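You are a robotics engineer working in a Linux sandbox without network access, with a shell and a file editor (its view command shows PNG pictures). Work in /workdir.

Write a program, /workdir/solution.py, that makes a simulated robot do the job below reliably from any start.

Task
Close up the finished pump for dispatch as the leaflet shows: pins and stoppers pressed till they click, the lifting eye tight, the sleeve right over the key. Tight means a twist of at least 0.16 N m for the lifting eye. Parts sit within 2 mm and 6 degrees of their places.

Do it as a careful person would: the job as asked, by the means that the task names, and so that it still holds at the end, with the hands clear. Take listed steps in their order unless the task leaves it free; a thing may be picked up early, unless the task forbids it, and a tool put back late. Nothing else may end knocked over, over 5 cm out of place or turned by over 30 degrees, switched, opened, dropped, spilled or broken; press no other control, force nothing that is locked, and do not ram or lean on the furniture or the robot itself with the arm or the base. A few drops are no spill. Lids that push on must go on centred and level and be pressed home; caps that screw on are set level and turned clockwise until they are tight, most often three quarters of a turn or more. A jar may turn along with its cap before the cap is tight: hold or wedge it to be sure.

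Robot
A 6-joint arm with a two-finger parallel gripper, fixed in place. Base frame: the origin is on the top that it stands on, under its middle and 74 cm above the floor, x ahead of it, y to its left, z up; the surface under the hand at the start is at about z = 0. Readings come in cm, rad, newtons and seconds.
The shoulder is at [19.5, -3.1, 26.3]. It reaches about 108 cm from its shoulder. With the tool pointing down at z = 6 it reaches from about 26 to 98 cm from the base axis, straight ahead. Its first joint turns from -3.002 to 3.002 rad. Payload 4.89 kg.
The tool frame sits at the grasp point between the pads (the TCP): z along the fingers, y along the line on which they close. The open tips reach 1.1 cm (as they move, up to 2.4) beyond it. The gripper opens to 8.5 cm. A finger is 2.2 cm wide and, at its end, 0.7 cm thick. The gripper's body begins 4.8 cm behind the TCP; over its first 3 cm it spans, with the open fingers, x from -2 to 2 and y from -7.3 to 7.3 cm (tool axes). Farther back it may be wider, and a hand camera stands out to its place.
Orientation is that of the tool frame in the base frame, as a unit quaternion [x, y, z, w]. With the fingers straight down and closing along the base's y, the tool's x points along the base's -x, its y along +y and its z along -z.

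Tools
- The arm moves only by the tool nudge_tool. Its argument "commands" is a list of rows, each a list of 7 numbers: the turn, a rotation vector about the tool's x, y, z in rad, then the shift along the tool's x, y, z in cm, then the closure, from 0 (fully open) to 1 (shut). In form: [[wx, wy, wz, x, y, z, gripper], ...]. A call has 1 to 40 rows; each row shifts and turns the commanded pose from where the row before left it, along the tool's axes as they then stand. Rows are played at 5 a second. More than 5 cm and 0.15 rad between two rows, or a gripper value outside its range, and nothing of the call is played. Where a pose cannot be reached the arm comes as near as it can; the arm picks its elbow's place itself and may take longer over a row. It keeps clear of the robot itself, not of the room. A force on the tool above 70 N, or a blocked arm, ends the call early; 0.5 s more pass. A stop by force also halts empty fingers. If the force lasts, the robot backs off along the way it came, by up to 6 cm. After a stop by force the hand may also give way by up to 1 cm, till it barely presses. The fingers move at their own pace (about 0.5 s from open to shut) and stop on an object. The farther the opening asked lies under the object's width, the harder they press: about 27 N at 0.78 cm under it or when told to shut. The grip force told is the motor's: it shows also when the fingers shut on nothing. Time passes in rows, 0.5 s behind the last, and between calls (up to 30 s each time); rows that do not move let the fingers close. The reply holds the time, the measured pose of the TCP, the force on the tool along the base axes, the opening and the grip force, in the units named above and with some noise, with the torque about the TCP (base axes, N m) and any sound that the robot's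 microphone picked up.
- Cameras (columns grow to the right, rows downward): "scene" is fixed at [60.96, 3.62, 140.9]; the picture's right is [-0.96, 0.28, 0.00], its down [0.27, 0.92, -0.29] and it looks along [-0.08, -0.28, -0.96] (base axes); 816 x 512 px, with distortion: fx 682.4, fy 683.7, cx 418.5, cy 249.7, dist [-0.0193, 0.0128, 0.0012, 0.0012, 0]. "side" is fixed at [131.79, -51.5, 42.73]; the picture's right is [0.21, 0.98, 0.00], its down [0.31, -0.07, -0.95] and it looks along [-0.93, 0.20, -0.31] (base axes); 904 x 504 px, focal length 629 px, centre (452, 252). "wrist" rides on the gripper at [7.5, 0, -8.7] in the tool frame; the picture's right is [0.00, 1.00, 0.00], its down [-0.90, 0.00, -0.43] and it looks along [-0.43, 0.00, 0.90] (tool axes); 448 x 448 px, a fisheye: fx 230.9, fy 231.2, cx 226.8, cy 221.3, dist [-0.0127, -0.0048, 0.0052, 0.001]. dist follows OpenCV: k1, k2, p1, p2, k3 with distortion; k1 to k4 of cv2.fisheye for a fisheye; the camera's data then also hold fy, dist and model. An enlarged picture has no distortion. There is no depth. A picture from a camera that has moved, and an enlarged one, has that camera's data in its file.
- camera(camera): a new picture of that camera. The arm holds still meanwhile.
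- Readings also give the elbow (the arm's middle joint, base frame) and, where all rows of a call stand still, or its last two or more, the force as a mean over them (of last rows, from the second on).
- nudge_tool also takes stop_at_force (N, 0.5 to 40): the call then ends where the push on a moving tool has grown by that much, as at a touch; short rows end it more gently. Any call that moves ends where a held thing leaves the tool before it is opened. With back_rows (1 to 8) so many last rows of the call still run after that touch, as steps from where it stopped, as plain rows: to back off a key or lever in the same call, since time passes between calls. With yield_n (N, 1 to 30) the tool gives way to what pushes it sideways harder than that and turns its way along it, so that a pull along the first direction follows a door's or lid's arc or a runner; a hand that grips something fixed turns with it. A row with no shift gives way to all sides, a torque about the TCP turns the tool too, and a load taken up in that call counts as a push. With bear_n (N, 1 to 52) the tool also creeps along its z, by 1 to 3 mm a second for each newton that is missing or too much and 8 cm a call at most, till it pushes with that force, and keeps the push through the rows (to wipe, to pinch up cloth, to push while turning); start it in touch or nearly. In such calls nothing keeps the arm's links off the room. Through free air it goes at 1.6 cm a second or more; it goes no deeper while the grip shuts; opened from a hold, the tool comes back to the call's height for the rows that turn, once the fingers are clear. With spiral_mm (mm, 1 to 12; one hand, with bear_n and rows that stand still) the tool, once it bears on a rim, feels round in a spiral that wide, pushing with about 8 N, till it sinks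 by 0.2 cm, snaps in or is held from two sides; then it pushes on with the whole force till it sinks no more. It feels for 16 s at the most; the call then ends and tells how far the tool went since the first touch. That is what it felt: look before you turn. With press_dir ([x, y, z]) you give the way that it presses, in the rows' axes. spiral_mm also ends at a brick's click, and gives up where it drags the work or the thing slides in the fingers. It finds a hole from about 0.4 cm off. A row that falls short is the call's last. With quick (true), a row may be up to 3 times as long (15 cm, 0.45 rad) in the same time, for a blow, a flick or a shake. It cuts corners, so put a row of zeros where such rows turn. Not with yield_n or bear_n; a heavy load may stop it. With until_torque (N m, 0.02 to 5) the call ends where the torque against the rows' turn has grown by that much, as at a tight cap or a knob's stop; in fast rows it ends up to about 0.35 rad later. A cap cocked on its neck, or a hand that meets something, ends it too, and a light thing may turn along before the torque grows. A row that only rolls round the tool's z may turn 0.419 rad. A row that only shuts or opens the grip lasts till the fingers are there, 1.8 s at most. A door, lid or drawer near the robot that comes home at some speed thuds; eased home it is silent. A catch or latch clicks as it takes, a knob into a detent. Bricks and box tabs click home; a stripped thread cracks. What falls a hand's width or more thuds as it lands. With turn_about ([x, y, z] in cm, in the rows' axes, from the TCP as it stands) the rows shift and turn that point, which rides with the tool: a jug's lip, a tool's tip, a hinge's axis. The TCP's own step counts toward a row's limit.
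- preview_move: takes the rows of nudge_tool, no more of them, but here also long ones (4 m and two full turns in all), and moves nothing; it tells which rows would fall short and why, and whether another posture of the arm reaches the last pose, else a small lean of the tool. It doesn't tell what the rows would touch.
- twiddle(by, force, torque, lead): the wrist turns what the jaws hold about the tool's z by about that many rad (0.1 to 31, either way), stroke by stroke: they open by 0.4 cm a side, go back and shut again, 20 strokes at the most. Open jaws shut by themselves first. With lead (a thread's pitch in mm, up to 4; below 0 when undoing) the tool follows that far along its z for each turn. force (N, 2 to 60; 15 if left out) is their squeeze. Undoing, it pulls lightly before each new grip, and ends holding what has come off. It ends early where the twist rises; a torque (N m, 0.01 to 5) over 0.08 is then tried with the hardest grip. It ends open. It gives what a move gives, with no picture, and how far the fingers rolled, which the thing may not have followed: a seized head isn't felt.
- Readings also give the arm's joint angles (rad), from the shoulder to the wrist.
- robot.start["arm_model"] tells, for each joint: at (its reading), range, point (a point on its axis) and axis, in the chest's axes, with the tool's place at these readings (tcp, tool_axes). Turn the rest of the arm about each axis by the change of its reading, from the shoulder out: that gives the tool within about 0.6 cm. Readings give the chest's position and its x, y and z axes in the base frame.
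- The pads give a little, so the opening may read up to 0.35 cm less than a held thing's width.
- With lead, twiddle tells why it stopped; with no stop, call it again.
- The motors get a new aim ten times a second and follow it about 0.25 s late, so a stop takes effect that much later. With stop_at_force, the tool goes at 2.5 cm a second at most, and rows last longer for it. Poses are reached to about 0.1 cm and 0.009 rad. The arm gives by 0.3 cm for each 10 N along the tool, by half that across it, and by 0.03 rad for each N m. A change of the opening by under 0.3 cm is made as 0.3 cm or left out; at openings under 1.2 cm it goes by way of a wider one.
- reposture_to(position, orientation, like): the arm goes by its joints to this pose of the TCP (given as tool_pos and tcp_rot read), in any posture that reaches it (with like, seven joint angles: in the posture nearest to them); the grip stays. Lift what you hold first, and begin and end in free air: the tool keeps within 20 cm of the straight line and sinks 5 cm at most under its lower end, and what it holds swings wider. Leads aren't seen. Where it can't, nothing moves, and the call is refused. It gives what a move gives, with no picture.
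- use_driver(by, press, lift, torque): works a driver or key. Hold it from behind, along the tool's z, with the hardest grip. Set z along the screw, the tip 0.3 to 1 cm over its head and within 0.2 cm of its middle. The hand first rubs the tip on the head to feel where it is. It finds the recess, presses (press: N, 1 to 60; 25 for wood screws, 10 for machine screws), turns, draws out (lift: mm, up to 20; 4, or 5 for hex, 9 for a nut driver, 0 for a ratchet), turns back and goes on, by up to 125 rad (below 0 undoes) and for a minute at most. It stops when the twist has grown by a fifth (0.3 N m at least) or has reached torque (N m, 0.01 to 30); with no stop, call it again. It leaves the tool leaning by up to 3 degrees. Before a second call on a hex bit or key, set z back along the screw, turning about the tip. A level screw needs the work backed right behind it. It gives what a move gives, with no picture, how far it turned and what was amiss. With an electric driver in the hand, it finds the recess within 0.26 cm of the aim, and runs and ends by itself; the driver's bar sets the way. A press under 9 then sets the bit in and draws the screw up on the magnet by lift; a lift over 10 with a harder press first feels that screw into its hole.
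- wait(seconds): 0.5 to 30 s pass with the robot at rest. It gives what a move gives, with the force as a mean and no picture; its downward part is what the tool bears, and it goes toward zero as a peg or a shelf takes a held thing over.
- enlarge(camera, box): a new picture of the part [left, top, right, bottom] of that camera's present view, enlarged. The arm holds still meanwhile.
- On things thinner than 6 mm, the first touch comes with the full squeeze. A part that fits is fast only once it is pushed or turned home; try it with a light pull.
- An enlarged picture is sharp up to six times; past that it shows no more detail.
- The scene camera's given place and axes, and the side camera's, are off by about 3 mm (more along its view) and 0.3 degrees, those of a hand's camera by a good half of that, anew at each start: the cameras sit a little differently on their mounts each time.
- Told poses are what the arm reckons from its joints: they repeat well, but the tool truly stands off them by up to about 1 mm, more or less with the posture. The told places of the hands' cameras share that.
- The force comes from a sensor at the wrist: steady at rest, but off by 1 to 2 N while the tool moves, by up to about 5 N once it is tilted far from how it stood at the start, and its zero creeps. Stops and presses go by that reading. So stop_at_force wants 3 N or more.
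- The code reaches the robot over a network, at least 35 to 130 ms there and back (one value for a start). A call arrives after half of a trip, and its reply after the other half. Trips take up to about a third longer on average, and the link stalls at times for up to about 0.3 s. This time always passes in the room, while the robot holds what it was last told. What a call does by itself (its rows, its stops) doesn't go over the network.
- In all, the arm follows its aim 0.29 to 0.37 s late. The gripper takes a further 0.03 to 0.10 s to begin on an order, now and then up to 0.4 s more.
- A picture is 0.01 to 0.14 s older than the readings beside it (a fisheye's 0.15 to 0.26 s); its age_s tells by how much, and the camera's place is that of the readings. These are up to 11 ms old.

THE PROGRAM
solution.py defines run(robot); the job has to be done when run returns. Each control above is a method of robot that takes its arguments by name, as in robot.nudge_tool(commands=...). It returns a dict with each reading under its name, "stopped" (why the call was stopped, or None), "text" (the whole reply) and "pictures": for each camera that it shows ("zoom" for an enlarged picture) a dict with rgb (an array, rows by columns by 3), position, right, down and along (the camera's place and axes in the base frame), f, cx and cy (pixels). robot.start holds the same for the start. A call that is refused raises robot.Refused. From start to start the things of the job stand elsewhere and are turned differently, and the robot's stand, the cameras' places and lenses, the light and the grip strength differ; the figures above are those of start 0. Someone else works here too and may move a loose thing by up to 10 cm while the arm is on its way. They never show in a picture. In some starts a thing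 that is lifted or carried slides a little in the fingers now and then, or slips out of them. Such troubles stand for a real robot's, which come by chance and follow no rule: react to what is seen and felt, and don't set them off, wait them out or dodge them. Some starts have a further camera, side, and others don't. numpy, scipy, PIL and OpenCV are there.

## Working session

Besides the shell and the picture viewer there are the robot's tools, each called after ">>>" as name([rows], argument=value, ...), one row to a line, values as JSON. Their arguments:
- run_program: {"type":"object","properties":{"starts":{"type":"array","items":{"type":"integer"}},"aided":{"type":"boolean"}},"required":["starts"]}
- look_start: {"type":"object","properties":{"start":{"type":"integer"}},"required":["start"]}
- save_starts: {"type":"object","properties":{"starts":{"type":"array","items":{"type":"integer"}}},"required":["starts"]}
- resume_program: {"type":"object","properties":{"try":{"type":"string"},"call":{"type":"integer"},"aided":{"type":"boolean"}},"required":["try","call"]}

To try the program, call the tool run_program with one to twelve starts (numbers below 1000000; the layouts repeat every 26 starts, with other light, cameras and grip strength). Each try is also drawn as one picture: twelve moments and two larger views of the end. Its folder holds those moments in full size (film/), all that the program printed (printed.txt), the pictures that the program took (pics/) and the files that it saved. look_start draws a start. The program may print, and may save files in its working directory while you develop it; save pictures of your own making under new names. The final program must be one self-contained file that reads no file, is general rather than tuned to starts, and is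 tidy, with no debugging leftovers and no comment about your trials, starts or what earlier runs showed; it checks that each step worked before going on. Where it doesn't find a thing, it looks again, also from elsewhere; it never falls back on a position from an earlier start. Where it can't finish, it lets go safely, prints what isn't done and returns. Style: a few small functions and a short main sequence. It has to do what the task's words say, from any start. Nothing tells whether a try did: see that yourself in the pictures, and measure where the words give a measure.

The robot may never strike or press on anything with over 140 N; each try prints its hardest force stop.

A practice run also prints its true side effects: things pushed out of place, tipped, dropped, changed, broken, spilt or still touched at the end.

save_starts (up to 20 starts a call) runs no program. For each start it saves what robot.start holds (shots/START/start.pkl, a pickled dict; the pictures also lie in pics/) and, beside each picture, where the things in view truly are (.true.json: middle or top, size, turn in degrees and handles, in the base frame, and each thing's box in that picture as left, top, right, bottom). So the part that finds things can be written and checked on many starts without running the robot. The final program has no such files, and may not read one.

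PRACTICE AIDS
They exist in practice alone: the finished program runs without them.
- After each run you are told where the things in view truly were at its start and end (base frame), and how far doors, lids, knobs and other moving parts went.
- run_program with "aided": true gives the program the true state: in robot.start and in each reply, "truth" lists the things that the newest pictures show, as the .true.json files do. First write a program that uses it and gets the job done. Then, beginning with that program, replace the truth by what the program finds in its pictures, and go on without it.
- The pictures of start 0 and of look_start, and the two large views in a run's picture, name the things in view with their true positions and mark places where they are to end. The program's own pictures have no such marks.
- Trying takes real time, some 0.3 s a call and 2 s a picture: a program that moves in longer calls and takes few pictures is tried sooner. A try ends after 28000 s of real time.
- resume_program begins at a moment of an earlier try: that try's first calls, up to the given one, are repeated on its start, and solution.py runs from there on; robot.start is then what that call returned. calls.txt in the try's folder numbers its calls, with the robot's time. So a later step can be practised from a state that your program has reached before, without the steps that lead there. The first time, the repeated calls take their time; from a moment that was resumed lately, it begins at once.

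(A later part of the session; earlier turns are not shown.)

```bash
cd /workdir; ls; wc -l src/*.py; cat src/a_geometry.py src/b_models.py
```

```text
cal6.pkl
dev.py
dims.py
ef.py
fix.pkl
lay.pkl
lay.py
lg.py
old
pics
runs
sh.py
shots
solution.py
sq.py
src
start0
t1.py
t2.py
t3.py
t4.py
t5.py
t6.py
t7.py
t8.py
tools.py
v
  167 src/a_geometry.py
   80 src/b_models.py
  183 src/c_vision.py
  176 src/d_body.py
   80 src/e_arm.py
   82 src/f_parts.py
  125 src/g_plan.py
  893 total
"""Closes up the pump as its leaflet shows: seals, covers, pins, stoppers, eye, key and sleeve.

Things are found by fitting their outlines to pictures.  Grasps and paths are chosen against a
model of the bench and of the arm, and each part is set in by feel and then looked at.
Lengths are in cm, angles in rad and forces in N.  A pose is a 4 x 4 matrix.
"""
import itertools
import math
from dataclasses import dataclass, field

import cv2
import numpy as np
from numpy.linalg import inv, norm
from scipy.sparse.csgraph import shortest_path
from scipy.spatial.transform import Rotation

X, Y, Z = np.eye(3)
PI = math.pi


class Setback(Exception):
    """A step did not work; the message tells how."""


# ---------------------------------------------------------------- geometry

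def pose(place=(0, 0, 0), turn=(0, 0, 0)):
    result = np.eye(4)
    result[:3, :3] = cv2.Rodrigues(np.array(turn, float))[0]
    result[:3, 3] = place
    return result


def frame(x, z, place):
    """The pose at place with these x and z axes."""
    return np.vstack([np.column_stack([x, np.cross(z, x), z, place]), [0, 0, 0, 1]])


def spins(count):
    """So many poses, evenly turned about z."""
    return np.array([pose(turn=2 * PI * i / count * Z) for i in range(count)])


def apply(poses, points):
    return points @ poses[..., :3, :3].swapaxes(-1, -2) + poses[..., None, :3, 3]


def unit(vectors):
    return vectors / (norm(vectors, axis=-1, keepdims=True) + 1e-12)


def turn_between(a, b):
    """The rotation vector from pose a to pose b, in a's axes."""
    return Rotation.from_matrix(a[:3, :3].T @ b[:3, :3]).as_rotvec()


def grid(reach, step):
    """Level offsets within a disc."""
    ticks = step * np.arange(-(reach // step), reach // step + 1)
    return np.array([(x, y, 0) for x in ticks for y in ticks if math.hypot(x, y) <= reach])


def loop(half_x, half_y, corner, z):
    """A closed line round a rectangle with rounded corners."""
    angles = np.arange(4)[:, None] * PI / 2 + np.linspace(0, PI / 2, 13)
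    x = np.array([[1], [-1], [-1], [1]]) * (half_x - corner) + corner * np.cos(angles)
    y = np.array([[1], [1], [-1], [-1]]) * (half_y - corner) + corner * np.sin(angles)
    points = np.column_stack([x.ravel(), y.ravel(), np.full(x.size, z)])
    return np.vstack([points, points[:1]])


def circle(radius, z, x=0.0, y=0.0):
    return loop(radius, radius, radius, z) + (x, y, 0)


@dataclass
class Block:
    """A rectangle with rounded corners, drawn out along the z of its frame."""
    half_x: float
    half_y: float
    corner: float
    bottom: float
    top: float
    at: np.ndarray = field(default_factory=pose)
    bore: float = 0.0
    bevel: float = 0.0

    def distance(self, points):
        local = (points - self.at[:3, 3]) @ self.at[:3, :3]
        x = abs(local[:, 0]) - self.half_x + self.corner
        y = abs(local[:, 1]) - self.half_y + self.corner
        across = np.hypot(x.clip(0), y.clip(0)) + np.maximum(x, y).clip(None, 0) - self.corner
        if self.bore:
            across = np.maximum(across, self.bore - np.hypot(local[:, 0], local[:, 1]))
        along = np.maximum(self.bottom - local[:, 2], local[:, 2] - self.top)
        return np.hypot(across.clip(0), along.clip(0)) + np.maximum(across, along).clip(None, 0)

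    def lines(self):
        """The block's rims, and its upright edges as tubes: (points, tube radius) for each."""
        a, b, r, cut = self.half_x, self.half_y, self.corner, self.bevel
        rims = [loop(a, b, r, self.bottom + cut), loop(a, b, r, self.top - cut)]
        if cut:
            rims += [loop(a - cut, b - cut, max(r - cut, 0), z) for z in (self.bottom, self.top)]
        if self.bore:
            rims += [circle(self.bore, z) for z in (self.bottom + cut, self.top - cut)]
        corners = sorted({(i * (a - r), j * (b - r)) for i in (-1, 1) for j in (-1, 1)})
        tubes = [np.array([(x, y, self.bottom + cut), (x, y, self.top - cut)]) for x, y in corners]
        return [(apply(self.at, p), 0) for p in rims] + [(apply(self.at, p), r) for p in tubes]


def rod(radius, bottom, top, **more):
    return Block(radius, radius, radius, bottom, top, **more)


class Shape:
    """Solid blocks and the lines that show in a picture; grain is the size of a telling detail."""

    def __init__(self, grain, drawn=(), plain=(), lines=(), tubes=()):
        self.grain, self.blocks = grain, [*drawn, *plain]
        corners = np.vstack([points for block in self.blocks for points, _ in block.lines()])
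        self.centre = (corners.min(0) + corners.max(0)) / 2
        self.radius = norm(corners - self.centre, axis=1).max()
        self.corners = corners
        self.skin = corners[np.unique(corners // (self.radius / 3), axis=0, return_index=True)[1]]
        strokes = [line for block in drawn for line in block.lines()]
        strokes += [(np.array(line, float), 0) for line in lines] + list(tubes)
        self.marks = np.vstack([np.empty((0, 7)), *(self.marks_along(*s) for s in strokes)])

    def marks_along(self, points, radius):
        """Evenly spaced rows of place, direction and signed tube radius along a line."""
        run = np.r_[0, np.cumsum(norm(np.diff(points, axis=0), axis=1))]
        count = max(1, round(run[-1] / min(0.35, 1.5 * self.grain)))
        stops = (np.arange(count) + 0.5) * run[-1] / count
        before, after = (np.column_stack([np.interp(stops + step, run, c) for c in points.T])
                         for step in (-0.04, 0.04))
        marks = np.hstack([(before + after) / 2, unit(after - before)])
        return np.vstack([np.c_[marks, np.full(count, r)] for r in sorted({radius, -radius})])


@dataclass(eq=False)
class Thing:
    """A shape at a pose."""
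    name: str
    shape: Shape
    pose: np.ndarray

    @property
    def centre(self):
        return apply(self.pose, self.shape.centre[None])[0]

    def at(self, new_pose):
        return Thing(self.name, self.shape, new_pose)


def distances(things, points, limit):
    """How far each point is from the nearest thing, up to limit; negative inside."""
    flat = points.reshape(-1, 3)
    result = np.full(len(flat), float(limit))
    low, high = flat.min(0, initial=np.inf), flat.max(0, initial=-np.inf)
    for thing in things:
        centre, reach = thing.centre, thing.shape.radius + limit
        if norm(centre - centre.clip(low, high)) < reach:
            near = np.flatnonzero(((flat - centre) ** 2).sum(1) < reach ** 2)
            local = (flat[near] - thing.pose[:3, 3]) @ thing.pose[:3, :3]
            for block in thing.shape.blocks:
                result[near] = np.minimum(result[near], block.distance(local))
    return result.reshape(points.shape[:-1])


# ---------------------------------------------------------------- the things of the job
# A part's frame lies in the face on which it is seated, with z pointing out of its seat.

TOP = 13.2                                            # the pump's upper faces
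KEYWAY, SMALL_PORT, BOSS, LARGE_PORT, VENTS = -13.25, -4.85, 0.75, 7.15, 13.55    # along its x
LARGE_HOLES = [(x, y) for x in (-1.8, 1.8) for y in (-3.5, 3.5)]
SMALL_HOLES = [(0, -2.9), (0, 2.9)]
PIN_HOLES = ([(LARGE_PORT + x, y) for x, y in LARGE_HOLES]
             + [(SMALL_PORT + x, y) for x, y in SMALL_HOLES])
STOPPER_HOLES = [(VENTS, -2.1), (VENTS, 2.1)]
RACK_HOLES = [(x, y) for x in (-5.7, -1.9, 1.9) for y in (-2, 2)]
AXLE = pose(6.2 * Z, PI / 2 * Y)                      # z runs along the shaft
EYE_RING = pose(2.2 * Z, PI / 2 * Y)
BOARD = pose(-9.65 * Y, math.radians(62) * X)         # the leaflet's leaning face


def pump_shape():
    large, small, boss, vents = (pose(x * X) for x in (LARGE_PORT, SMALL_PORT, BOSS, VENTS))
    discs = [(2, -10.92), (3.98, -9.85), (5.78, -9.37), (5.78, -8.35)]
    return Shape(
        0.35,
        drawn=[rod(1.5, -15.82, -10.9, at=AXLE, bevel=0.1)],
        plain=[rod(1.95, -10.9, -9.9, at=AXLE), rod(3.9, -9.9, -9.3, at=AXLE),
               rod(5.75, -9.35, -8.3, at=AXLE), rod(5.3, -8.3, 15.8, at=AXLE),
               Block(2.95, 4.74, 0.8, 7, TOP, large, bore=2.5), rod(1.52, 9, TOP, at=boss),
               Block(2.35, 4.04, 0.8, 7, TOP, small, bore=1.8),
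               Block(1.35, 3.55, 0.8, 9, TOP - 0.1, vents),
               *(Block(1.5, 5.9, 0, 0, 2, pose(x * X)) for x in (-6.5, 11))],
        lines=[apply(large, loop(2.95, 4.74, 0.8, TOP)), apply(small, loop(2.35, 4.04, 0.8, TOP)),
               apply(vents, loop(1.35, 3.55, 0.8, TOP - 0.1)), loop(2.05, 0.55, 0, 7.6) + KEYWAY * X,
               circle(2.5, TOP, LARGE_PORT), circle(1.78, TOP - 0.5, LARGE_PORT),
               circle(1.8, TOP, SMALL_PORT), circle(1.08, TOP - 0.5, SMALL_PORT),
               circle(1.52, TOP, BOSS), circle(0.49, TOP, BOSS),
               *(circle(0.44, TOP, *hole) for hole in PIN_HOLES),
               *(circle(0.68, TOP - 0.1, *hole) for hole in STOPPER_HOLES),
               *(apply(AXLE, circle(*disc)) for disc in discs)])


def leaflet_shape():
    rows = [[(-20, v, 0), (20, v, 0)] for v in (1, 14.2, 27.3)]
    columns = [[(u, 1, 0), (u, 27.3, 0)] for u in range(-20, 21, 8)]
    return Shape(0.45, plain=[Block(21, 15, 0, -1, 0, BOARD @ pose(15 * Y)),
                              Block(21, 3, 0, 0, 18, pose(7 * Y))],
                 lines=[apply(BOARD, np.array(line)) for line in rows + columns])


def cover_shape(half_x, half_y, spigot, holes):
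    return Shape(0.15, [Block(half_x, half_y, 0.8, 0, 0.5, bevel=0.07), rod(1, 0.35, 2.1, bevel=0.15)],
                 [rod(spigot, -0.8, 0)], [circle(0.43, 0.43, *hole) for hole in holes])


def sleeve_shape():
    corners = 2.706 * spins(16)[1::2, :3, 0]
    rims = [np.vstack([corners, corners[:1]]) + z * Z for z in (0.1, 6.2)]
    return Shape(0.15, plain=[Block(2.5, 1.035, 0, 0, 6.3, at) for at in spins(8)[:4]],
                 lines=[*rims, *([c + 0.1 * Z, c + 6.2 * Z] for c in corners), circle(2.2, 0)])


SHAPES = {
    'pump': pump_shape(),
    'leaflet': leaflet_shape(),
    'rest': Shape(0.2, [Block(8.5, 3, 0.2, 0, 0.35), Block(0.75, 2.7, 0, 0, 1.35, pose(-5.2 * X)),
                        Block(0.7, 2, 0, 0, 1.35, pose(1.2 * X)),
                        Block(1.4, 0.45, 0, 0, 1.35, pose(6.2 * X))]),
    'rack': Shape(0.2, [Block(7.7, 3.8, 0.2, 0, 2.2)],
                  lines=[circle(0.44, 2.2, *hole) for hole in [*RACK_HOLES, (5.7, 0)]]),
    'large seal': Shape(0.1, [rod(2.4, 0.05, 0.42, bore=1.85)]),
    'small seal': Shape(0.1, [rod(1.7, 0.05, 0.42, bore=1.15)]),
    'large cover': cover_shape(2.8, 4.6, 1.7, LARGE_HOLES),
    'small cover': cover_shape(2.2, 3.9, 1.0, SMALL_HOLES),
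    'pin': Shape(0.08, [rod(0.7, 0, 1.3, bevel=0.13), rod(0.375, -1.5, 0, bevel=0.1)]),
    'stopper': Shape(0.1, [rod(0.98, 0, 1.4, bevel=0.1), rod(0.64, -0.8, 0)]),
    'eye': Shape(0.1, [rod(0.5, -1.3, 0), rod(1.2, 0, 0.3)],
                 [rod(1.8, -0.3, 0.3, at=EYE_RING, bore=1.15)],
                 tubes=[(apply(EYE_RING, circle(1.46, 0)), 0.44)]),
    'key': Shape(0.1, [Block(2, 0.5, 0.05, 0, 0.9)]),
    'sleeve': sleeve_shape(),
}
```

```bash
cd /workdir; cat src/c_vision.py src/d_body.py
```

```text
# ---------------------------------------------------------------- fitting outlines to pictures

def blurred(numbers, blur):
    real, imag = (cv2.GaussianBlur(np.float32(p), (0, 0), blur) for p in (numbers.real, numbers.imag))
    return real + 1j * imag


class Picture:
    """An undistorted picture and its camera's pose (x to the right, y down, z ahead)."""

    def __init__(self, shot, camera_pose, screens=()):
        self.pose, self.eye = camera_pose, camera_pose[:3, 3]
        self.focal, self.middle = shot['f'], np.array([shot['cx'], shot['cy']])
        self.rgb = shot['rgb'].astype(np.float32)
        self.size = np.array(self.rgb.shape[1::-1])
        self.screens = list(screens)                  # parts of the robot that hide things
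        self.fields = {}

    def project(self, points):
        local = (points - self.eye) @ self.pose[:3, :3]
        return self.middle + self.focal * local[..., :2] / local[..., 2:].clip(1e-3)

    def shows(self, points, border=3):
        pixels = self.project(points)
        return ((pixels > border) & (pixels < self.size - border)).all(-1)

    def place_of(self, pixels, height):
        """The points at this height that these pixels show."""
        rays = np.c_[(pixels - self.middle) / self.focal, np.ones(len(pixels))] @ self.pose[:3, :3].T
        return self.eye + rays * (height - self.eye[2]) / rays[:, 2:].clip(None, -1e-3)

    def pixels_per_cm(self, place):
        return self.focal / max((place - self.eye) @ self.pose[:3, 2], 1)

    def hidden(self, points, things):
        """Which points lie behind the things or behind the robot's own parts."""
        steps = np.r_[0.1 * 1.45 ** np.arange(8), np.arange(2, 24, 0.7)]
        rays = points[:, None] + unit(self.eye - points)[:, None] * steps[:, None]
        return distances([*things, *self.screens], rays, 0).min(1) < -0.02

    def edge_field(self, blur):
        """For each pixel the edge's direction as a doubled angle, near length 1 where it is clear."""
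        blur = 0.8 * 1.2 ** max(0, round(math.log(blur / 0.8, 1.2)))
        if blur not in self.fields:
            smooth = cv2.GaussianBlur(np.log(self.rgb + 20), (0, 0), blur)
            slope = cv2.Sobel(smooth, -1, 1, 0) + 1j * cv2.Sobel(smooth, -1, 0, 1)
            doubled = blurred((slope ** 2).sum(2), 0.6 * blur) * (blur / 8) ** 2
            faint = max(0.012 ** 2, 4 * np.median(abs(doubled[::4, ::4])))
            self.fields[blur] = np.pad((doubled / (abs(doubled) + faint))[1:-1, 1:-1], 1)
        return self.fields[blur]


def outline(things, picture, screens=(), most=1000):
    """The visible bits of the things' outlines, each as two points close together."""
    bits = []
    for thing in things:
        marks = thing.shape.marks[::1 + len(thing.shape.marks) // most]
        points, along = apply(thing.pose, marks[:, :3]), marks[:, 3:6] @ thing.pose[:3, :3].T
        points += marks[:, 6:] * unit(np.cross(along, picture.eye - points))
        bits.append(np.stack([points - 0.01 * along, points + 0.01 * along], 1))
    bits = np.concatenate(bits)
    return bits[~picture.hidden(bits.mean(1), [*things, *screens])]


def normals_of(pixel_pairs):
    along = unit(pixel_pairs[:, 1] - pixel_pairs[:, 0])
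    return np.column_stack([-along[:, 1], along[:, 0]])


def agreement(bits, picture, edges, offsets=np.zeros((1, 3))):
    """How well the outline, moved by each offset, follows the picture's edges: 0 to 1."""
    normals = normals_of(picture.project(bits)) @ (1, 1j)
    pixels = picture.project(bits[:, 0] + offsets[:, None]).clip(0, picture.size - 1).astype(int)
    return (edges[pixels[..., 1], pixels[..., 0]] @ (normals ** 2).conj()).real / (len(bits) + 5)


def search(guesses, picture, reach, screens=()):
    """Of these alike things, each slid about by up to reach, the one that fits best."""
    grain = guesses[0].shape.grain
    edges = picture.edge_field(grain * picture.pixels_per_cm(guesses[0].centre))
    offsets, best = grid(reach, 2 * grain), (-1, guesses[0])
    for guess in guesses:
        scores = agreement(outline([guess], picture, screens, 200), picture, edges, offsets)
        if scores.max() > best[0]:
            best = scores.max(), guess.at(pose(offsets[scores.argmax()]) @ guess.pose)
    return best[1]


def nearest_edges(smooth, pixel_pairs, reach):
    """For each bit of outline the clearest edge within reach pixels: place, normal and weight."""
    middles, normals = pixel_pairs.mean(1), normals_of(pixel_pairs)
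    steps = np.arange(-reach - 1, reach + 1.01, 0.5)
    path = (middles[:, None] + steps[:, None] * normals[:, None] - 0.5).astype(np.float32)
    colours = cv2.remap(smooth, path, None, cv2.INTER_LINEAR, borderMode=cv2.BORDER_REPLICATE)
    slope = norm(colours[:, 2:] - colours[:, :-2], axis=2)
    left, here, right, steps = slope[:, :-2], slope[:, 1:-1], slope[:, 2:], steps[2:-2]
    peaks = (here >= left) * (here >= right) * here
    best = np.arange(len(peaks)), (peaks * np.exp(-0.7 * (steps / reach) ** 2)).argmax(1)
    between = (left - right)[best] / (2 * (left - 2 * here + right)[best] - 1e-6)
    offsets = steps[best[1]] + 0.5 * between.clip(-1, 1)
    return middles + offsets[:, None] * normals, normals, ((peaks[best] - 2) / 8).clip(0, 1)


def align(things, pictures, pivot, slack, reach, screens=()):
    """Fits the things, as one body, to the pictures, from up to reach away.

    slack holds the likely errors: shift and turn in the pivot's axes, then perhaps shift and
    turn of the camera on its mount.  Returns the things' motion and the camera's.
    """
    slack = np.r_[slack, np.zeros(12 - len(slack))]
    basis = np.diag(slack)[slack > 0]
    views = [(p, outline(things, p, screens)) for p in pictures]
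    views = [(p, bits[p.shows(bits[:, 0])], cv2.GaussianBlur(p.rgb, (0, 0), 0.8)) for p, bits in views]
    views = [view for view in views if len(view[1]) > 5]

    def motions(amounts):
        x = amounts @ basis
        return pivot @ pose(x[:3], x[3:6]) @ inv(pivot), pose(x[6:9], x[9:])

    def drawn(amounts):
        body, mount = motions(amounts)
        return [p.project(apply(p.pose @ inv(p.pose @ mount) @ body, bits)) for p, bits, _ in views]

    amounts = np.zeros(len(basis))
    first = reach * pictures[0].pixels_per_cm(pivot[:3, 3])
    for pixels in np.geomspace(max(first, 2), 2, 6) if views else ():
        found = [nearest_edges(view[2], pairs, pixels) for view, pairs in zip(views, drawn(amounts))]
        places, normals, weights = map(np.concatenate, zip(*found))
        trials = amounts + np.vstack([0 * amounts, 0.01 * np.eye(len(basis))])
        misses = np.array([((np.concatenate(drawn(t)).mean(1) - places) * normals).sum(1) for t in trials])
        slopes, change = (misses[1:] - misses[0]) / 0.01, 0 * amounts
        for sharpness in range(2, 10):
            left = (misses[0] + change @ slopes) / max(0.7, pixels / sharpness)
            weighted = slopes * weights / (1 + left ** 2) ** 2
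            change = -np.linalg.solve(weighted @ slopes.T + np.eye(len(basis)),
                                      weighted @ misses[0] + amounts)
        amounts = amounts + change
    return motions(amounts)


def match(thing, picture, screens=()):
    """How surely the picture shows the thing just where it is taken to be: 0 to 1."""
    blur = 0.4 * thing.shape.grain * picture.pixels_per_cm(thing.centre)
    return agreement(outline([thing], picture, screens), picture, picture.edge_field(blur))[0]


# ---------------------------------------------------------------- where to try an outline

def colours(picture):
    """Each pixel's tint (red to the right, blue up) and brightness, against the bench's grey."""
    logs = np.log(cv2.blur(picture.rgb, (3, 3)) + 10)
    red, green, blue = np.moveaxis(logs - np.percentile(logs[::4, ::4], 70, axis=(0, 1)), 2, 0)
    return red - green + 1j * (blue - green), green


def tinted(hue, spread):
    def cue(picture, blur):
        tint = colours(picture)[0]
        return (abs(tint) > 0.3) & (abs(np.angle(tint * np.exp(-1j * hue))) < spread)
    return cue


RED, ORANGE, YELLOW, BLUE = tinted(0, 0.35), tinted(-0.72, 0.3), tinted(-1.4, 0.35), tinted(2, 0.5)


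def detailed(picture, blur):
    """Where edges of several directions lie close together."""
    edges = picture.edge_field(blur)
    return 2 * (cv2.GaussianBlur(abs(edges), (0, 0), 4 * blur) - abs(blurred(edges, 4 * blur)))


def spots(picture, shape, cue, height):
    """Places where the cue suggests a thing of this shape's size, the likeliest first."""
    scale = picture.pixels_per_cm(picture.place_of(picture.size[None] / 2, height)[0])
    shrink = max(1, shape.radius * scale / 10)
    signs = cue(picture, max(1, 0.6 * shape.grain * scale)).astype(np.float32)
    signs = cv2.resize(signs, None, fx=1 / shrink, fy=1 / shrink, interpolation=cv2.INTER_AREA)
    signs = cv2.GaussianBlur(signs, (0, 0), 4)
    rows, columns = np.nonzero((signs == cv2.dilate(signs, np.ones((7, 7)))) & (signs > 0.2))
    order = np.argsort(-signs[rows, columns])
    return picture.place_of((np.c_[columns, rows][order] + 0.5) * shrink, height)


# ---------------------------------------------------------------- the robot's body

SHOULDER = np.array([6.0, 0.0, 26.3])
UPPER_ARM, FOREARM, SIDESTEP, WRIST, HAND = 42.5, 39.2, 13.4, 10.0, 24.2
JOINT_RANGE = np.array([[-2.9, -1.6, 0.16, -1.1, 0.35, -3.0], [2.9, 1.9, 2.8, 4.7, 2.79, 3.0]])
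HAND_CAMERA = frame(Y, unit(np.array([-0.43, 0, 0.903])), (7.5, 0, -8.7))
STAND = Thing('stand', Shape(1, plain=[Block(13.75, 17, 0, 6.5, 10, pose((0.75, -4.5, 0))),
                                       rod(11, 0, 10), rod(2.5, 10, 120, at=pose((-10, -16.5, 0)))]),
              pose())


def links(angles):
    """For rows of joint angles: tool poses, the arm's left, and its elbow, knuckle and wrist."""
    q = angles.T[:, :, None]
    out = np.cos(q[0]) * X + np.sin(q[0]) * Y
    left = np.cross(Z, out)

    def lean(angle):
        return np.sin(angle) * out + np.cos(angle) * Z

    elbow = SHOULDER + UPPER_ARM * lean(q[1])
    knuckle = elbow + FOREARM * lean(q[1] + q[2])
    pitch = q[1] + q[2] - q[3]
    ahead = lean(pitch + PI / 2)
    wrist = knuckle + SIDESTEP * left + WRIST * ahead
    z = np.cos(q[4]) * left - np.sin(q[4]) * lean(pitch)
    x = -np.cos(q[5]) * ahead - np.sin(q[5]) * np.cross(z, ahead)
    tool = np.tile(np.eye(4), (len(z), 1, 1))
    tool[:, :3] = np.stack([x, np.cross(z, x), z, wrist + HAND * z], 2)
    return tool, left, elbow, knuckle, wrist


@np.errstate(invalid='ignore')
def joints(tool):
    """Joint angles for tool poses, in the posture with the elbow up; NaN where out of reach."""
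    tool = np.reshape(tool, (-1, 4, 4))
    x, z = tool[:, :3, 0], tool[:, :3, 2]
    wrist = tool[:, :3, 3] - HAND * z - SHOULDER
    base = np.arctan2(wrist[:, 1], wrist[:, 0]) - np.arcsin(SIDESTEP / norm(wrist[:, :2], axis=1))
    out = np.outer(np.cos(base), X) + np.outer(np.sin(base), Y)
    pitch = np.arctan2(-(z * out).sum(1), -z[:, 2])
    ahead = np.cos(pitch)[:, None] * out - np.outer(np.sin(pitch), Z)
    knuckle = wrist - WRIST * ahead
    far, high = (knuckle * out).sum(1), knuckle[:, 2]
    elbow = np.arccos((far ** 2 + high ** 2 - UPPER_ARM ** 2 - FOREARM ** 2) / (2 * UPPER_ARM * FOREARM))
    shoulder = np.arctan2(far, high) - np.angle(UPPER_ARM + FOREARM * np.exp(1j * elbow))
    sway = np.arccos((z * np.cross(Z, out)).sum(1))
    roll = np.arctan2(-(x * np.cross(z, ahead)).sum(1), -(x * ahead).sum(1))
    return np.column_stack([base, shoulder, elbow, shoulder + elbow - pitch, sway, roll])


def tip_reach(opening):
    """How far the fingertips reach beyond the tool point."""
    return 1.1 + 5.71 * (math.sqrt(1 - (opening / 11.42 - 0.1028) ** 2) - 0.7668)


def hand_balls(opening, held=None):
    """Balls (x, y, z, radius) that cover the hand, and what it holds, in the tool's frame."""
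    tip, shut, inner = tip_reach(max(opening - 1, 0)), 1 - opening / 8.5, opening / 2
    knuckle = np.array([6.2 - 0.7 * shut ** 2, 2.35 * shut - 8.75])
    finger = [(x, inner + y, tip - back, 0) for x in (-1.1, -0.37, 0.37, 1.1)
              for y, back in ((0, 0), (0.7, 0), (1.35, 0.4), (0, 1), (1.35, 1.3), (0, 2), (1.35, 2.3))]
    finger += [(x, *yz, 1.0) for x in (-0.6, 0.6)
               for yz in np.linspace((inner + 2.5, tip - 5.1), knuckle, 4)]
    finger += [(x, *yz, 0.9) for x in (-1.2, 1.2)
               for yz in np.linspace((inner + 0.8, tip - 4.4), (1.5, -7.7), 3)]
    finger += [(0, 2, -6.8, 2.2), (-4.2, 0.5, -8.6, 1.9), (-4.2, 0.5, -11, 1.9)]
    body = [(8.2, 0, -9.5, 2.4), (5.5, 0, -11, 2), *((0, 0, -back, 4.4) for back in range(11, 29, 3))]
    load = [(*point, 0.2) for point in apply(held.pose, held.shape.skin)] if held else []
    return np.array([*finger, *(np.array(finger) * (1, -1, 1, 1)), *body, *load])


def fingers(tool, opening):
    """The two fingers as a thing that hides what is behind it."""
    tip = tip_reach(opening)
    blocks = [Block(half_x, thick, 0, tip - 6, tip - back, pose(side * (opening / 2 + thick) * Y))
              for half_x, thick, back in ((1.2, 0.7, -0.05), (2, 1.6, 3.5)) for side in (-1, 1)]
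    return Thing('fingers', Shape(1, plain=blocks), tool)


def rod_distances(points, start, end):
    """From points (pose, ball, 3) to one line for each pose."""
    way, offsets = (end - start)[:, None], points - np.reshape(start, (-1, 1, 3))
    share = ((offsets * way).sum(2) / (way ** 2).sum(2)).clip(0, 1)
    return norm(offsets - share[..., None] * way, axis=2)


def gaps(angles, hand, things):
    """For each row of joint angles, each ball's gap to the things, to the bench and to the arm."""
    tool, left, elbow, knuckle, wrist = links(angles)
    bend, side = knuckle + SIDESTEP * left, 13.8 * left
    outer = np.concatenate([np.linspace(knuckle - left, bend + left, 5, axis=1),
                            np.linspace(bend, wrist, 3, axis=1)[:, 1:]], 1)
    inner = np.concatenate([np.linspace(elbow, knuckle, 9, axis=1)[:, :-1],
                            np.linspace(elbow, SHOULDER + 0 * side, 7, axis=1)[:, :-2] + side[:, None]], 1)
    balls = np.concatenate([apply(tool, hand[:, :3]), outer, inner], 1)
    radii = np.r_[hand[:, 3], [5] * 7, [6] * 13]
    bulky = np.flatnonzero(radii[:-13] > 0.5)
    to_arm = [rod_distances(balls[:, bulky], start, end) - radius for start, end, radius in (
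        (SHOULDER - 16 * Z, SHOULDER + 0 * side, 9), (SHOULDER, SHOULDER + 1.09 * side, 9),
        (SHOULDER + side, elbow + side, 7.5))]
    to_forearm = rod_distances(balls[:, bulky], elbow, knuckle) - 6 + 99 * (bulky >= len(hand))
    return (distances(things, balls, 8) - radii, balls[..., 2] - radii,
            np.min([*to_arm, to_forearm], 0) - radii[bulky])


def crowding(tools, hand, things):
    """For each tool pose, how awkward it is for the arm; infinite where it can't be taken."""
    angles = joints(tools)
    spare = np.minimum(angles - JOINT_RANGE[0], JOINT_RANGE[1] - angles)
    fit = np.flatnonzero((spare > 0).all(1))
    cost = np.full(len(angles), np.inf)
    if len(fit):
        to_things, to_bench, to_arm = gaps(angles[fit], hand, things)
        clear = (to_things.min(1) > 0) & (to_bench.min(1) > 0) & (to_arm.min(1) > 0)
        weights = np.r_[0.15 + hand[:, 3].clip(0, 1), np.ones(to_things.shape[1] - len(hand))]
        cost[fit] = np.where(clear, 0, np.inf) + (
            np.exp(-to_things.clip(0) / 0.35) @ weights + np.exp(-to_bench.clip(0) / 0.35) @ weights
            + 3 * np.exp(-to_arm.min(1).clip(0) / 1.5) + np.exp(-spare[fit] / 0.12).sum(1))
    return cost.reshape(np.shape(tools)[:-2])


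# ---------------------------------------------------------------- paths

def raised(tool, up, back=0.0):
    return pose(up * Z) @ tool @ pose(-back * Z)


def sweep(start, end):
    """Joint angles from start to end, about a row of commands apart."""
    tools = links(np.linspace(start, end, 9))[0]
    steps = [max(norm(b[:3, 3] - a[:3, 3]) / 4.4, norm(turn_between(a, b)) / 0.135)
             for a, b in zip(tools, tools[1:])]
    return np.linspace(start, end, math.ceil(8 * max(steps)) + 2)


def stopovers(start, goal):
    """Joint angles through which a path may lead: above and behind its ends, and high up."""
    ends = joints([start, goal])
    between = links(np.linspace(*ends, 5))[0]
    tools = [raised(tool, up, back) for tool in (start, goal)
             for up, back in ((4, 0), (0, 6), (9, 0), (9, 9), (16, 0), (0, 16), (28, 0))]
    tools += [raised(tool, up) for tool in between[1:4] for up in (7, 14, 24)]
    aloft = [(q[0], shoulder, 1.65 - shoulder, 1.65, PI / 2, q[5])
             for q in np.linspace(*ends, 3) for shoulder in (0.0, 0.3)]
    angles = np.vstack([joints(tools), aloft])
    return np.vstack([ends, angles[((angles > JOINT_RANGE[0]) & (angles < JOINT_RANGE[1])).all(1)]])


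def route(start, goal, hand, things):
    """Tool poses that lead from start to goal clear of everything."""
    nodes = stopovers(start, goal)
    if np.isnan(nodes).any():
        raise Setback('a place is out of reach')
    spare = np.column_stack([gap.min(1) for gap in gaps(nodes, hand, things)])
    needed = np.minimum((2, 5, 2), spare[:2].min(0) - 0.15)
    nodes = nodes[(spare > needed).all(1)]
    lengths = 0.1 + norm((nodes[:, None] - nodes) * (1.3, 1.5, 1, 0.6, 0.6, 0.3), axis=2)
    checked = set()
    while True:
        before, order = shortest_path(lengths, indices=0, return_predecessors=True)[1], [1]
        if before[1] < 0:
            raise Setback('there is no clear way')
        while order[0]:
            order.insert(0, before[order[0]])
        legs = list(zip(order, order[1:]))
        if checked.issuperset(legs):
            return [tool for a, b in legs for tool in links(sweep(nodes[a], nodes[b]))[0]]
        for a, b in set(legs) - checked:
            angles = np.linspace(nodes[a], nodes[b], 2 * len(sweep(nodes[a], nodes[b])))
            if all(gap.min() > least for gap, least in zip(gaps(angles, hand, things), needed)):
                checked.add((a, b))
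            else:
                lengths[a, b] = lengths[b, a] = 0
```

```bash
cd /workdir; cat src/e_arm.py src/f_parts.py src/g_plan.py
```

```text
# ---------------------------------------------------------------- working the robot

class Arm:
    """The robot's controls, with its last readings and the corrections for its cameras."""

    def __init__(self, robot):
        self.robot, self.closure, self.held = robot, 0.0, None      # held: a thing in the tool's frame
        self.mount_error, self.scene_error = pose(), pose()
        self.note(robot.start)

    def note(self, reply):
        self.pose = pose(reply['tool_pos'], Rotation.from_quat(reply['tcp_rot']).as_rotvec())
        self.force = np.array(reply.get('mean force', reply['ft_force']))
        self.torque, self.opening = np.array(reply['torque']), reply['gripper_width']
        self.stopped, self.text = reply.get('stopped'), reply.get('text', '')

    def send(self, rows, **options):
        commands = [[*map(float, row), self.closure] for row in rows]
        self.note(self.robot.nudge_tool(commands=commands, **options))

    def play(self, tools, step=4.6, **options):
        """Goes through these poses, until one of the options stops it."""
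        rows, here = [], self.pose
        for tool in tools:
            turn, shift = turn_between(here, tool), tool[:3, 3] - here[:3, 3]
            count = max(1, math.ceil(max(norm(turn) / 0.145, norm(shift) / step)))
            rows += [[*turn / count, *shift @ (here @ pose(turn=turn * i / count))[:3, :3] / count]
                     for i in range(count)]
            here = tool
        rows.append(np.zeros(6))
        for first in range(0, len(rows), 40):
            self.send(rows[first:first + 40], **options)
            if self.stopped or 'out of reach' in self.text:
                return

    def move(self, *tools):
        """Goes through these poses and settles at the last."""
        for _ in range(3):
            self.play(tools)
            if self.stopped or 'out of reach' in self.text:
                raise Setback(f'the arm was stopped: {self.stopped or "out of reach"}')
            tools = tools[-1:]
            if norm(tools[0][:3, 3] - self.pose[:3, 3]) < 0.03 and norm(turn_between(self.pose, tools[0])) < 0.004:
                return

    def travel(self, goal, things):
        self.move(*route(self.pose, goal, hand_balls(self.opening, self.held), things))

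    def feel(self, goal, force, step=0.5):
        """Goes straight on until the push has grown by force; returns how far it is from the goal."""
        way = unit(goal[:3, 3] - self.pose[:3, 3])
        self.play([goal], step, stop_at_force=force)
        return (goal[:3, 3] - self.pose[:3, 3]) @ way

    def grip(self, opening):
        self.closure = float(np.clip(1 - opening / 8.5, 0, 1))
        self.send([np.zeros(6)])

    def enlarge(self, camera, middle, zoom):
        size = np.array(self.robot.start['pictures'][camera]['rgb'].shape[1::-1])
        half = size / 2 / zoom
        middle = np.clip(middle, half, size - half)
        box = [*map(float, middle - half), *map(float, middle + half)]
        shot = self.robot.enlarge(camera=camera, box=box)['pictures']['zoom']
        return shot, frame(shot['right'], shot['along'], shot['position'])

    def scene_picture(self, middle=(0, 0), zoom=1):
        shot, told = self.enlarge('scene', middle, zoom)
        return Picture(shot, self.scene_error @ told)

    def hand_picture(self, place, reach):
        """A picture from the hand's camera of what lies within reach of place."""
        lens = self.robot.start['pictures']['wrist']
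        way = apply(inv(self.pose @ HAND_CAMERA), place[None])[0]
        middle = (lens['cx'], lens['cy']) + lens['f'] * unit(way[:2]) * math.acos(unit(way)[2])
        zoom = np.clip(len(lens['rgb']) / 2 / lens['f'] / math.atan(reach / norm(way)), 1.2, 6)
        shot, told = self.enlarge('wrist', middle, zoom)
        return Picture(shot, told @ self.mount_error, [fingers(self.pose, self.opening)])


# ---------------------------------------------------------------- how the parts lie and are handled

@dataclass(eq=False)
class Hold:
    """A way to take a part: the point between the pads and the lines along which they may close."""
    height: float                 # of that point, on the part's z
    axes: list
    width: float
    bite: float                   # how far the pads reach down past that point
    squeeze: float = 0.9


@dataclass
class Kind:
    cue: callable                 # what gives it away in a picture
    rests: list                   # turns in which it can lie on the bench
    fold: int = 1                 # how often it looks the same in a turn about its z
    perches: list = ()            # (holder, place) where it may stand ready
    holds: list = ()
    entry: float = 0.0            # how deep it goes into its seat
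    rim: float = 0.0              # how high the seat's surroundings stand
    short: tuple = (0, 0)         # how far from home it may be let go: least, most


ROUND = 24
UPRIGHT, LYING, UPTURNED = 0 * Y, PI / 2 * Y, PI * Y
ALL_ROUND = list(spins(ROUND)[:, :3, 1])


def seal_kind(width, perch):
    return Kind(detailed, [UPRIGHT], ROUND, [('rest', (perch, 0, 1.4))],
                [Hold(0.25, ALL_ROUND, width, 0.25, 0.8)], 0.5, 0.5, (0.5, 0.75))


COVER = Kind(RED, [UPRIGHT], 2, [], [Hold(1.4, ALL_ROUND, 2, 0.65)], 0.8)
KINDS = {
    'rest': Kind(BLUE, [UPRIGHT]),
    'rack': Kind(BLUE, [UPRIGHT]),
    'large cover': COVER,
    'small cover': COVER,
    'sleeve': Kind(ORANGE, [LYING], 8, [], [Hold(3.15, list(spins(8)[:, :3, 1]), 5, 1.0)], 5.9),
    'stopper': Kind(YELLOW, [UPRIGHT, LYING, UPTURNED], ROUND, [],
                    [Hold(0.8, ALL_ROUND, 1.96, 0.55)], 0.8, 0, (0, 0.45)),
    'large seal': seal_kind(4.8, -5.2),
    'small seal': seal_kind(3.4, 1.2),
    'key': Kind(detailed, [UPRIGHT, PI / 2 * X], 2, [('rest', (6.2, 0, 1.4))],
                [Hold(0.7, [Y, -Y], 1, 0.2), Hold(0.7, [X, -X], 4, 0.3)], 0.45, 0.4, (0, 0.1)),
    'eye': Kind(detailed, [math.radians(102) * Y], 2, [('rack', (5.7, 0, 2.2))],
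                [Hold(3.3, [X, -X], 0.88, 1.0), Hold(2.2, [Y, -Y], 3.8, 0.6)], 1.3, 0, (1.0, 1.0)),
    'pin': Kind(detailed, [LYING], ROUND, [('rack', (*hole, 2.1)) for hole in RACK_HOLES],
                [Hold(0.7, ALL_ROUND, 1.4, 0.55), Hold(-0.2, [Z, -Z], 2.8, 0.5)], 1.6, 0, (0, 1.0)),
}


def resting(name, turn):
    """The pose of a part that lies on the bench, turned so, with its middle over the origin."""
    shape, turned = SHAPES[name], pose(turn=turn)
    middle = apply(turned, shape.centre[None])[0]
    return pose((-middle[0], -middle[1], -apply(turned, shape.corners)[:, 2].min())) @ turned


@dataclass(eq=False)
class Seat:
    """Where a part belongs, in the pump's frame, and in how many turns about z it fits there."""
    name: str
    pose: np.ndarray
    fold: int


SEATS = [
    Seat('large seal', pose((LARGE_PORT, 0, TOP - 0.5)), ROUND),
    Seat('small seal', pose((SMALL_PORT, 0, TOP - 0.5)), ROUND),
    Seat('large cover', pose((LARGE_PORT, 0, TOP)), 2),
    Seat('small cover', pose((SMALL_PORT, 0, TOP)), 2),
    *(Seat('pin', pose((*hole, TOP + 0.5)), ROUND) for hole in PIN_HOLES),
    *(Seat('stopper', pose((*hole, TOP - 0.1)), ROUND) for hole in STOPPER_HOLES),
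    Seat('eye', pose((BOSS, 0, TOP)), ROUND),
    Seat('key', pose((KEYWAY, 0, 7.25)), 2),
    Seat('sleeve', pose((-9.95, 0, 6.2), -PI / 2 * Y), 8),
]


# ---------------------------------------------------------------- choosing grasps

TILTS = np.radians([0, 15, -15, 30, -30, 38, -38, 45, -45, 53, -53, 60, -60])
PLAY = 0.9                        # how much wider than a part the fingers open
LOOKOUT = 2.0                     # how far before its seat a part is looked at


@dataclass
class Plan:
    """How to take a part, and the pose to bring it to."""
    hold: Hold
    grip: np.ndarray              # the tool in the part's frame
    goal: np.ndarray
    cost: float
    seated: bool                  # false if the part is only laid down for a better grasp


def grasps(part):
    """Every (hold, tool pose) that closes level on the part, with the pads just deep enough."""
    for hold, tilt in itertools.product(KINDS[part.name].holds, TILTS):
        point = apply(part.pose, hold.height * Z[None])[0]
        sin, cos = math.sin(abs(tilt)), math.cos(tilt)
        behind = hold.bite * sin / cos
        before = min(hold.bite * cos / max(sin, 1e-6), 2.2 / cos - behind)
        for axis in np.array(hold.axes) @ part.pose[:3, :3].T:
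            if abs(axis[2]) < 0.13:
                across = unit(axis * (1, 1, 0))
                ahead = math.copysign(1, tilt) * np.cross(across, Z)
                z = sin * ahead - cos * Z
                tip = point - hold.bite * Z - (before - behind) / 2 * ahead + 1.1 * (cos * ahead + sin * Z)
                yield hold, frame(np.cross(across, z), z, tip - tip_reach(hold.width) * z)


def hover(tool):
    return raised(tool, 3, 4)


def pad_corners(tool, width):
    return apply(tool, np.array([(x, 0, tip_reach(width)) for x in (-1.1, 1.1)]))


def shortfall(name, hold, grip):
    """How far from home the part stands when the pads come down to its seat's rim."""
    kind = KINDS[name]
    return max(kind.short[0], kind.rim + 0.1 - pad_corners(grip, hold.width)[:, 2].min())


def sight_cost(tools, place, things):
    """A cost for each tool pose whose camera can't see the place."""
    eyes = (tools @ HAND_CAMERA)[:, None, :3, 3]
    rays = place + unit(eyes - place) * np.arange(3, 20, 0.8)[:, None]
    return 3.0 * (distances(things, rays, 1).min(1) < 0.9)


def visit_cost(tools, hold, place, things, more=()):
    """The cost of coming to each tool pose with the fingers open, and of leaving it."""
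    hand = hand_balls(hold.width + PLAY)
    cost = crowding(tools, hand, things) + 0.8 * np.arccos(-tools[:, 2, 2].clip(-1, 1)) ** 2
    for station in (hover(tools), raised(tools, 1, 1.3), raised(tools, 3), *more):
        open_ = np.isfinite(cost)
        cost[open_] += 0.2 * crowding(station[open_], hand, things)
    return cost + sight_cost(hover(tools), place, things)


def ranked_grasps(part, things, shunned):
    """The grasps that can be taken as (cost, hold, grip), the cheapest first."""
    ranked = []
    for hold, group in itertools.groupby(grasps(part), lambda grasp: grasp[0]):
        tools = np.array([tool for _, tool in group])
        costs = visit_cost(tools, hold, part.centre, things)
        for bad in shunned:
            costs += 6 * np.exp(-norm(tools - bad, axis=(1, 2)) / 0.7)
        ranked += [(cost, hold, inv(part.pose) @ tool) for cost, tool in zip(costs, tools) if cost < np.inf]
    return sorted(ranked, key=lambda grasp: grasp[0])


def best_way_in(name, hold, grip, goals, things):
    """Of the part's alike poses in its seat, the cheapest for this grip: (cost, pose)."""
    kind, short = KINDS[name], shortfall(name, hold, grip)
    if short > kind.short[1] + 1e-6:
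        return np.inf, None
    ends, midway, before = (goals @ pose(out * Z) @ grip
                            for out in (short, kind.entry / 2 + 1, kind.entry + LOOKOUT))
    costs = visit_cost(ends, hold, goals[0, :3, 3], things, [midway, before]) + 0.5 * short
    return costs.min(), goals[costs.argmin()]


def direct_plan(part, goals, things, shunned=()):
    """The cheapest way to carry the part straight into its seat, if there is one."""
    best = None
    for cost, hold, grip in ranked_grasps(part, things, shunned)[:40]:
        if best and cost >= best.cost - 0.3:
            break
        more, goal = best_way_in(part.name, hold, grip, goals, things)
        if cost + more < (best.cost if best else np.inf):
            best = Plan(hold, grip, goal, cost + more, True)
    return best


def ways_down(name, hold, grip, spots, things):
    """Poses in which a held part can be laid on the bench, as (cost, pose), the cheapest first."""
    kind = KINDS[name]
    lies = [resting(name, turn) @ spin for turn in kind.rests for spin in spins(kind.fold if turn.any() else 1)]
    lies = [lie for lie in lies if abs((lie @ grip)[2, 1]) < 0.13 and (lie @ grip)[2, 2] < -0.45]
    ways = []
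    for spot, lie in itertools.product(spots, lies):
        drop = max(0, 0.1 - pad_corners(lie @ grip, hold.width)[:, 2].min())
        if drop < 0.7:
            goals = pose(spot) @ spins(12) @ lie
            ways += zip(visit_cost(raised(goals @ grip, drop), hold, spot + Z, things) + 2 * drop, goals)
    return sorted((way for way in ways if way[0] < np.inf), key=lambda way: way[0])


def detour_plan(part, goals, things, spots, shunned=()):
    """A way to lay the part down elsewhere, so that it can be carried to its seat from there."""
    plans = []
    for cost, hold, grip in ranked_grasps(part, things, shunned)[:12]:
        for more, lie in ways_down(part.name, hold, grip, spots, things)[:20:2]:
            onward = direct_plan(part.at(lie), goals, things)
            plans += [Plan(hold, grip, lie, 3 + cost + more + onward.cost, False)] if onward else []
        if plans:
            return min(plans, key=lambda plan: plan.cost)
    return None
```

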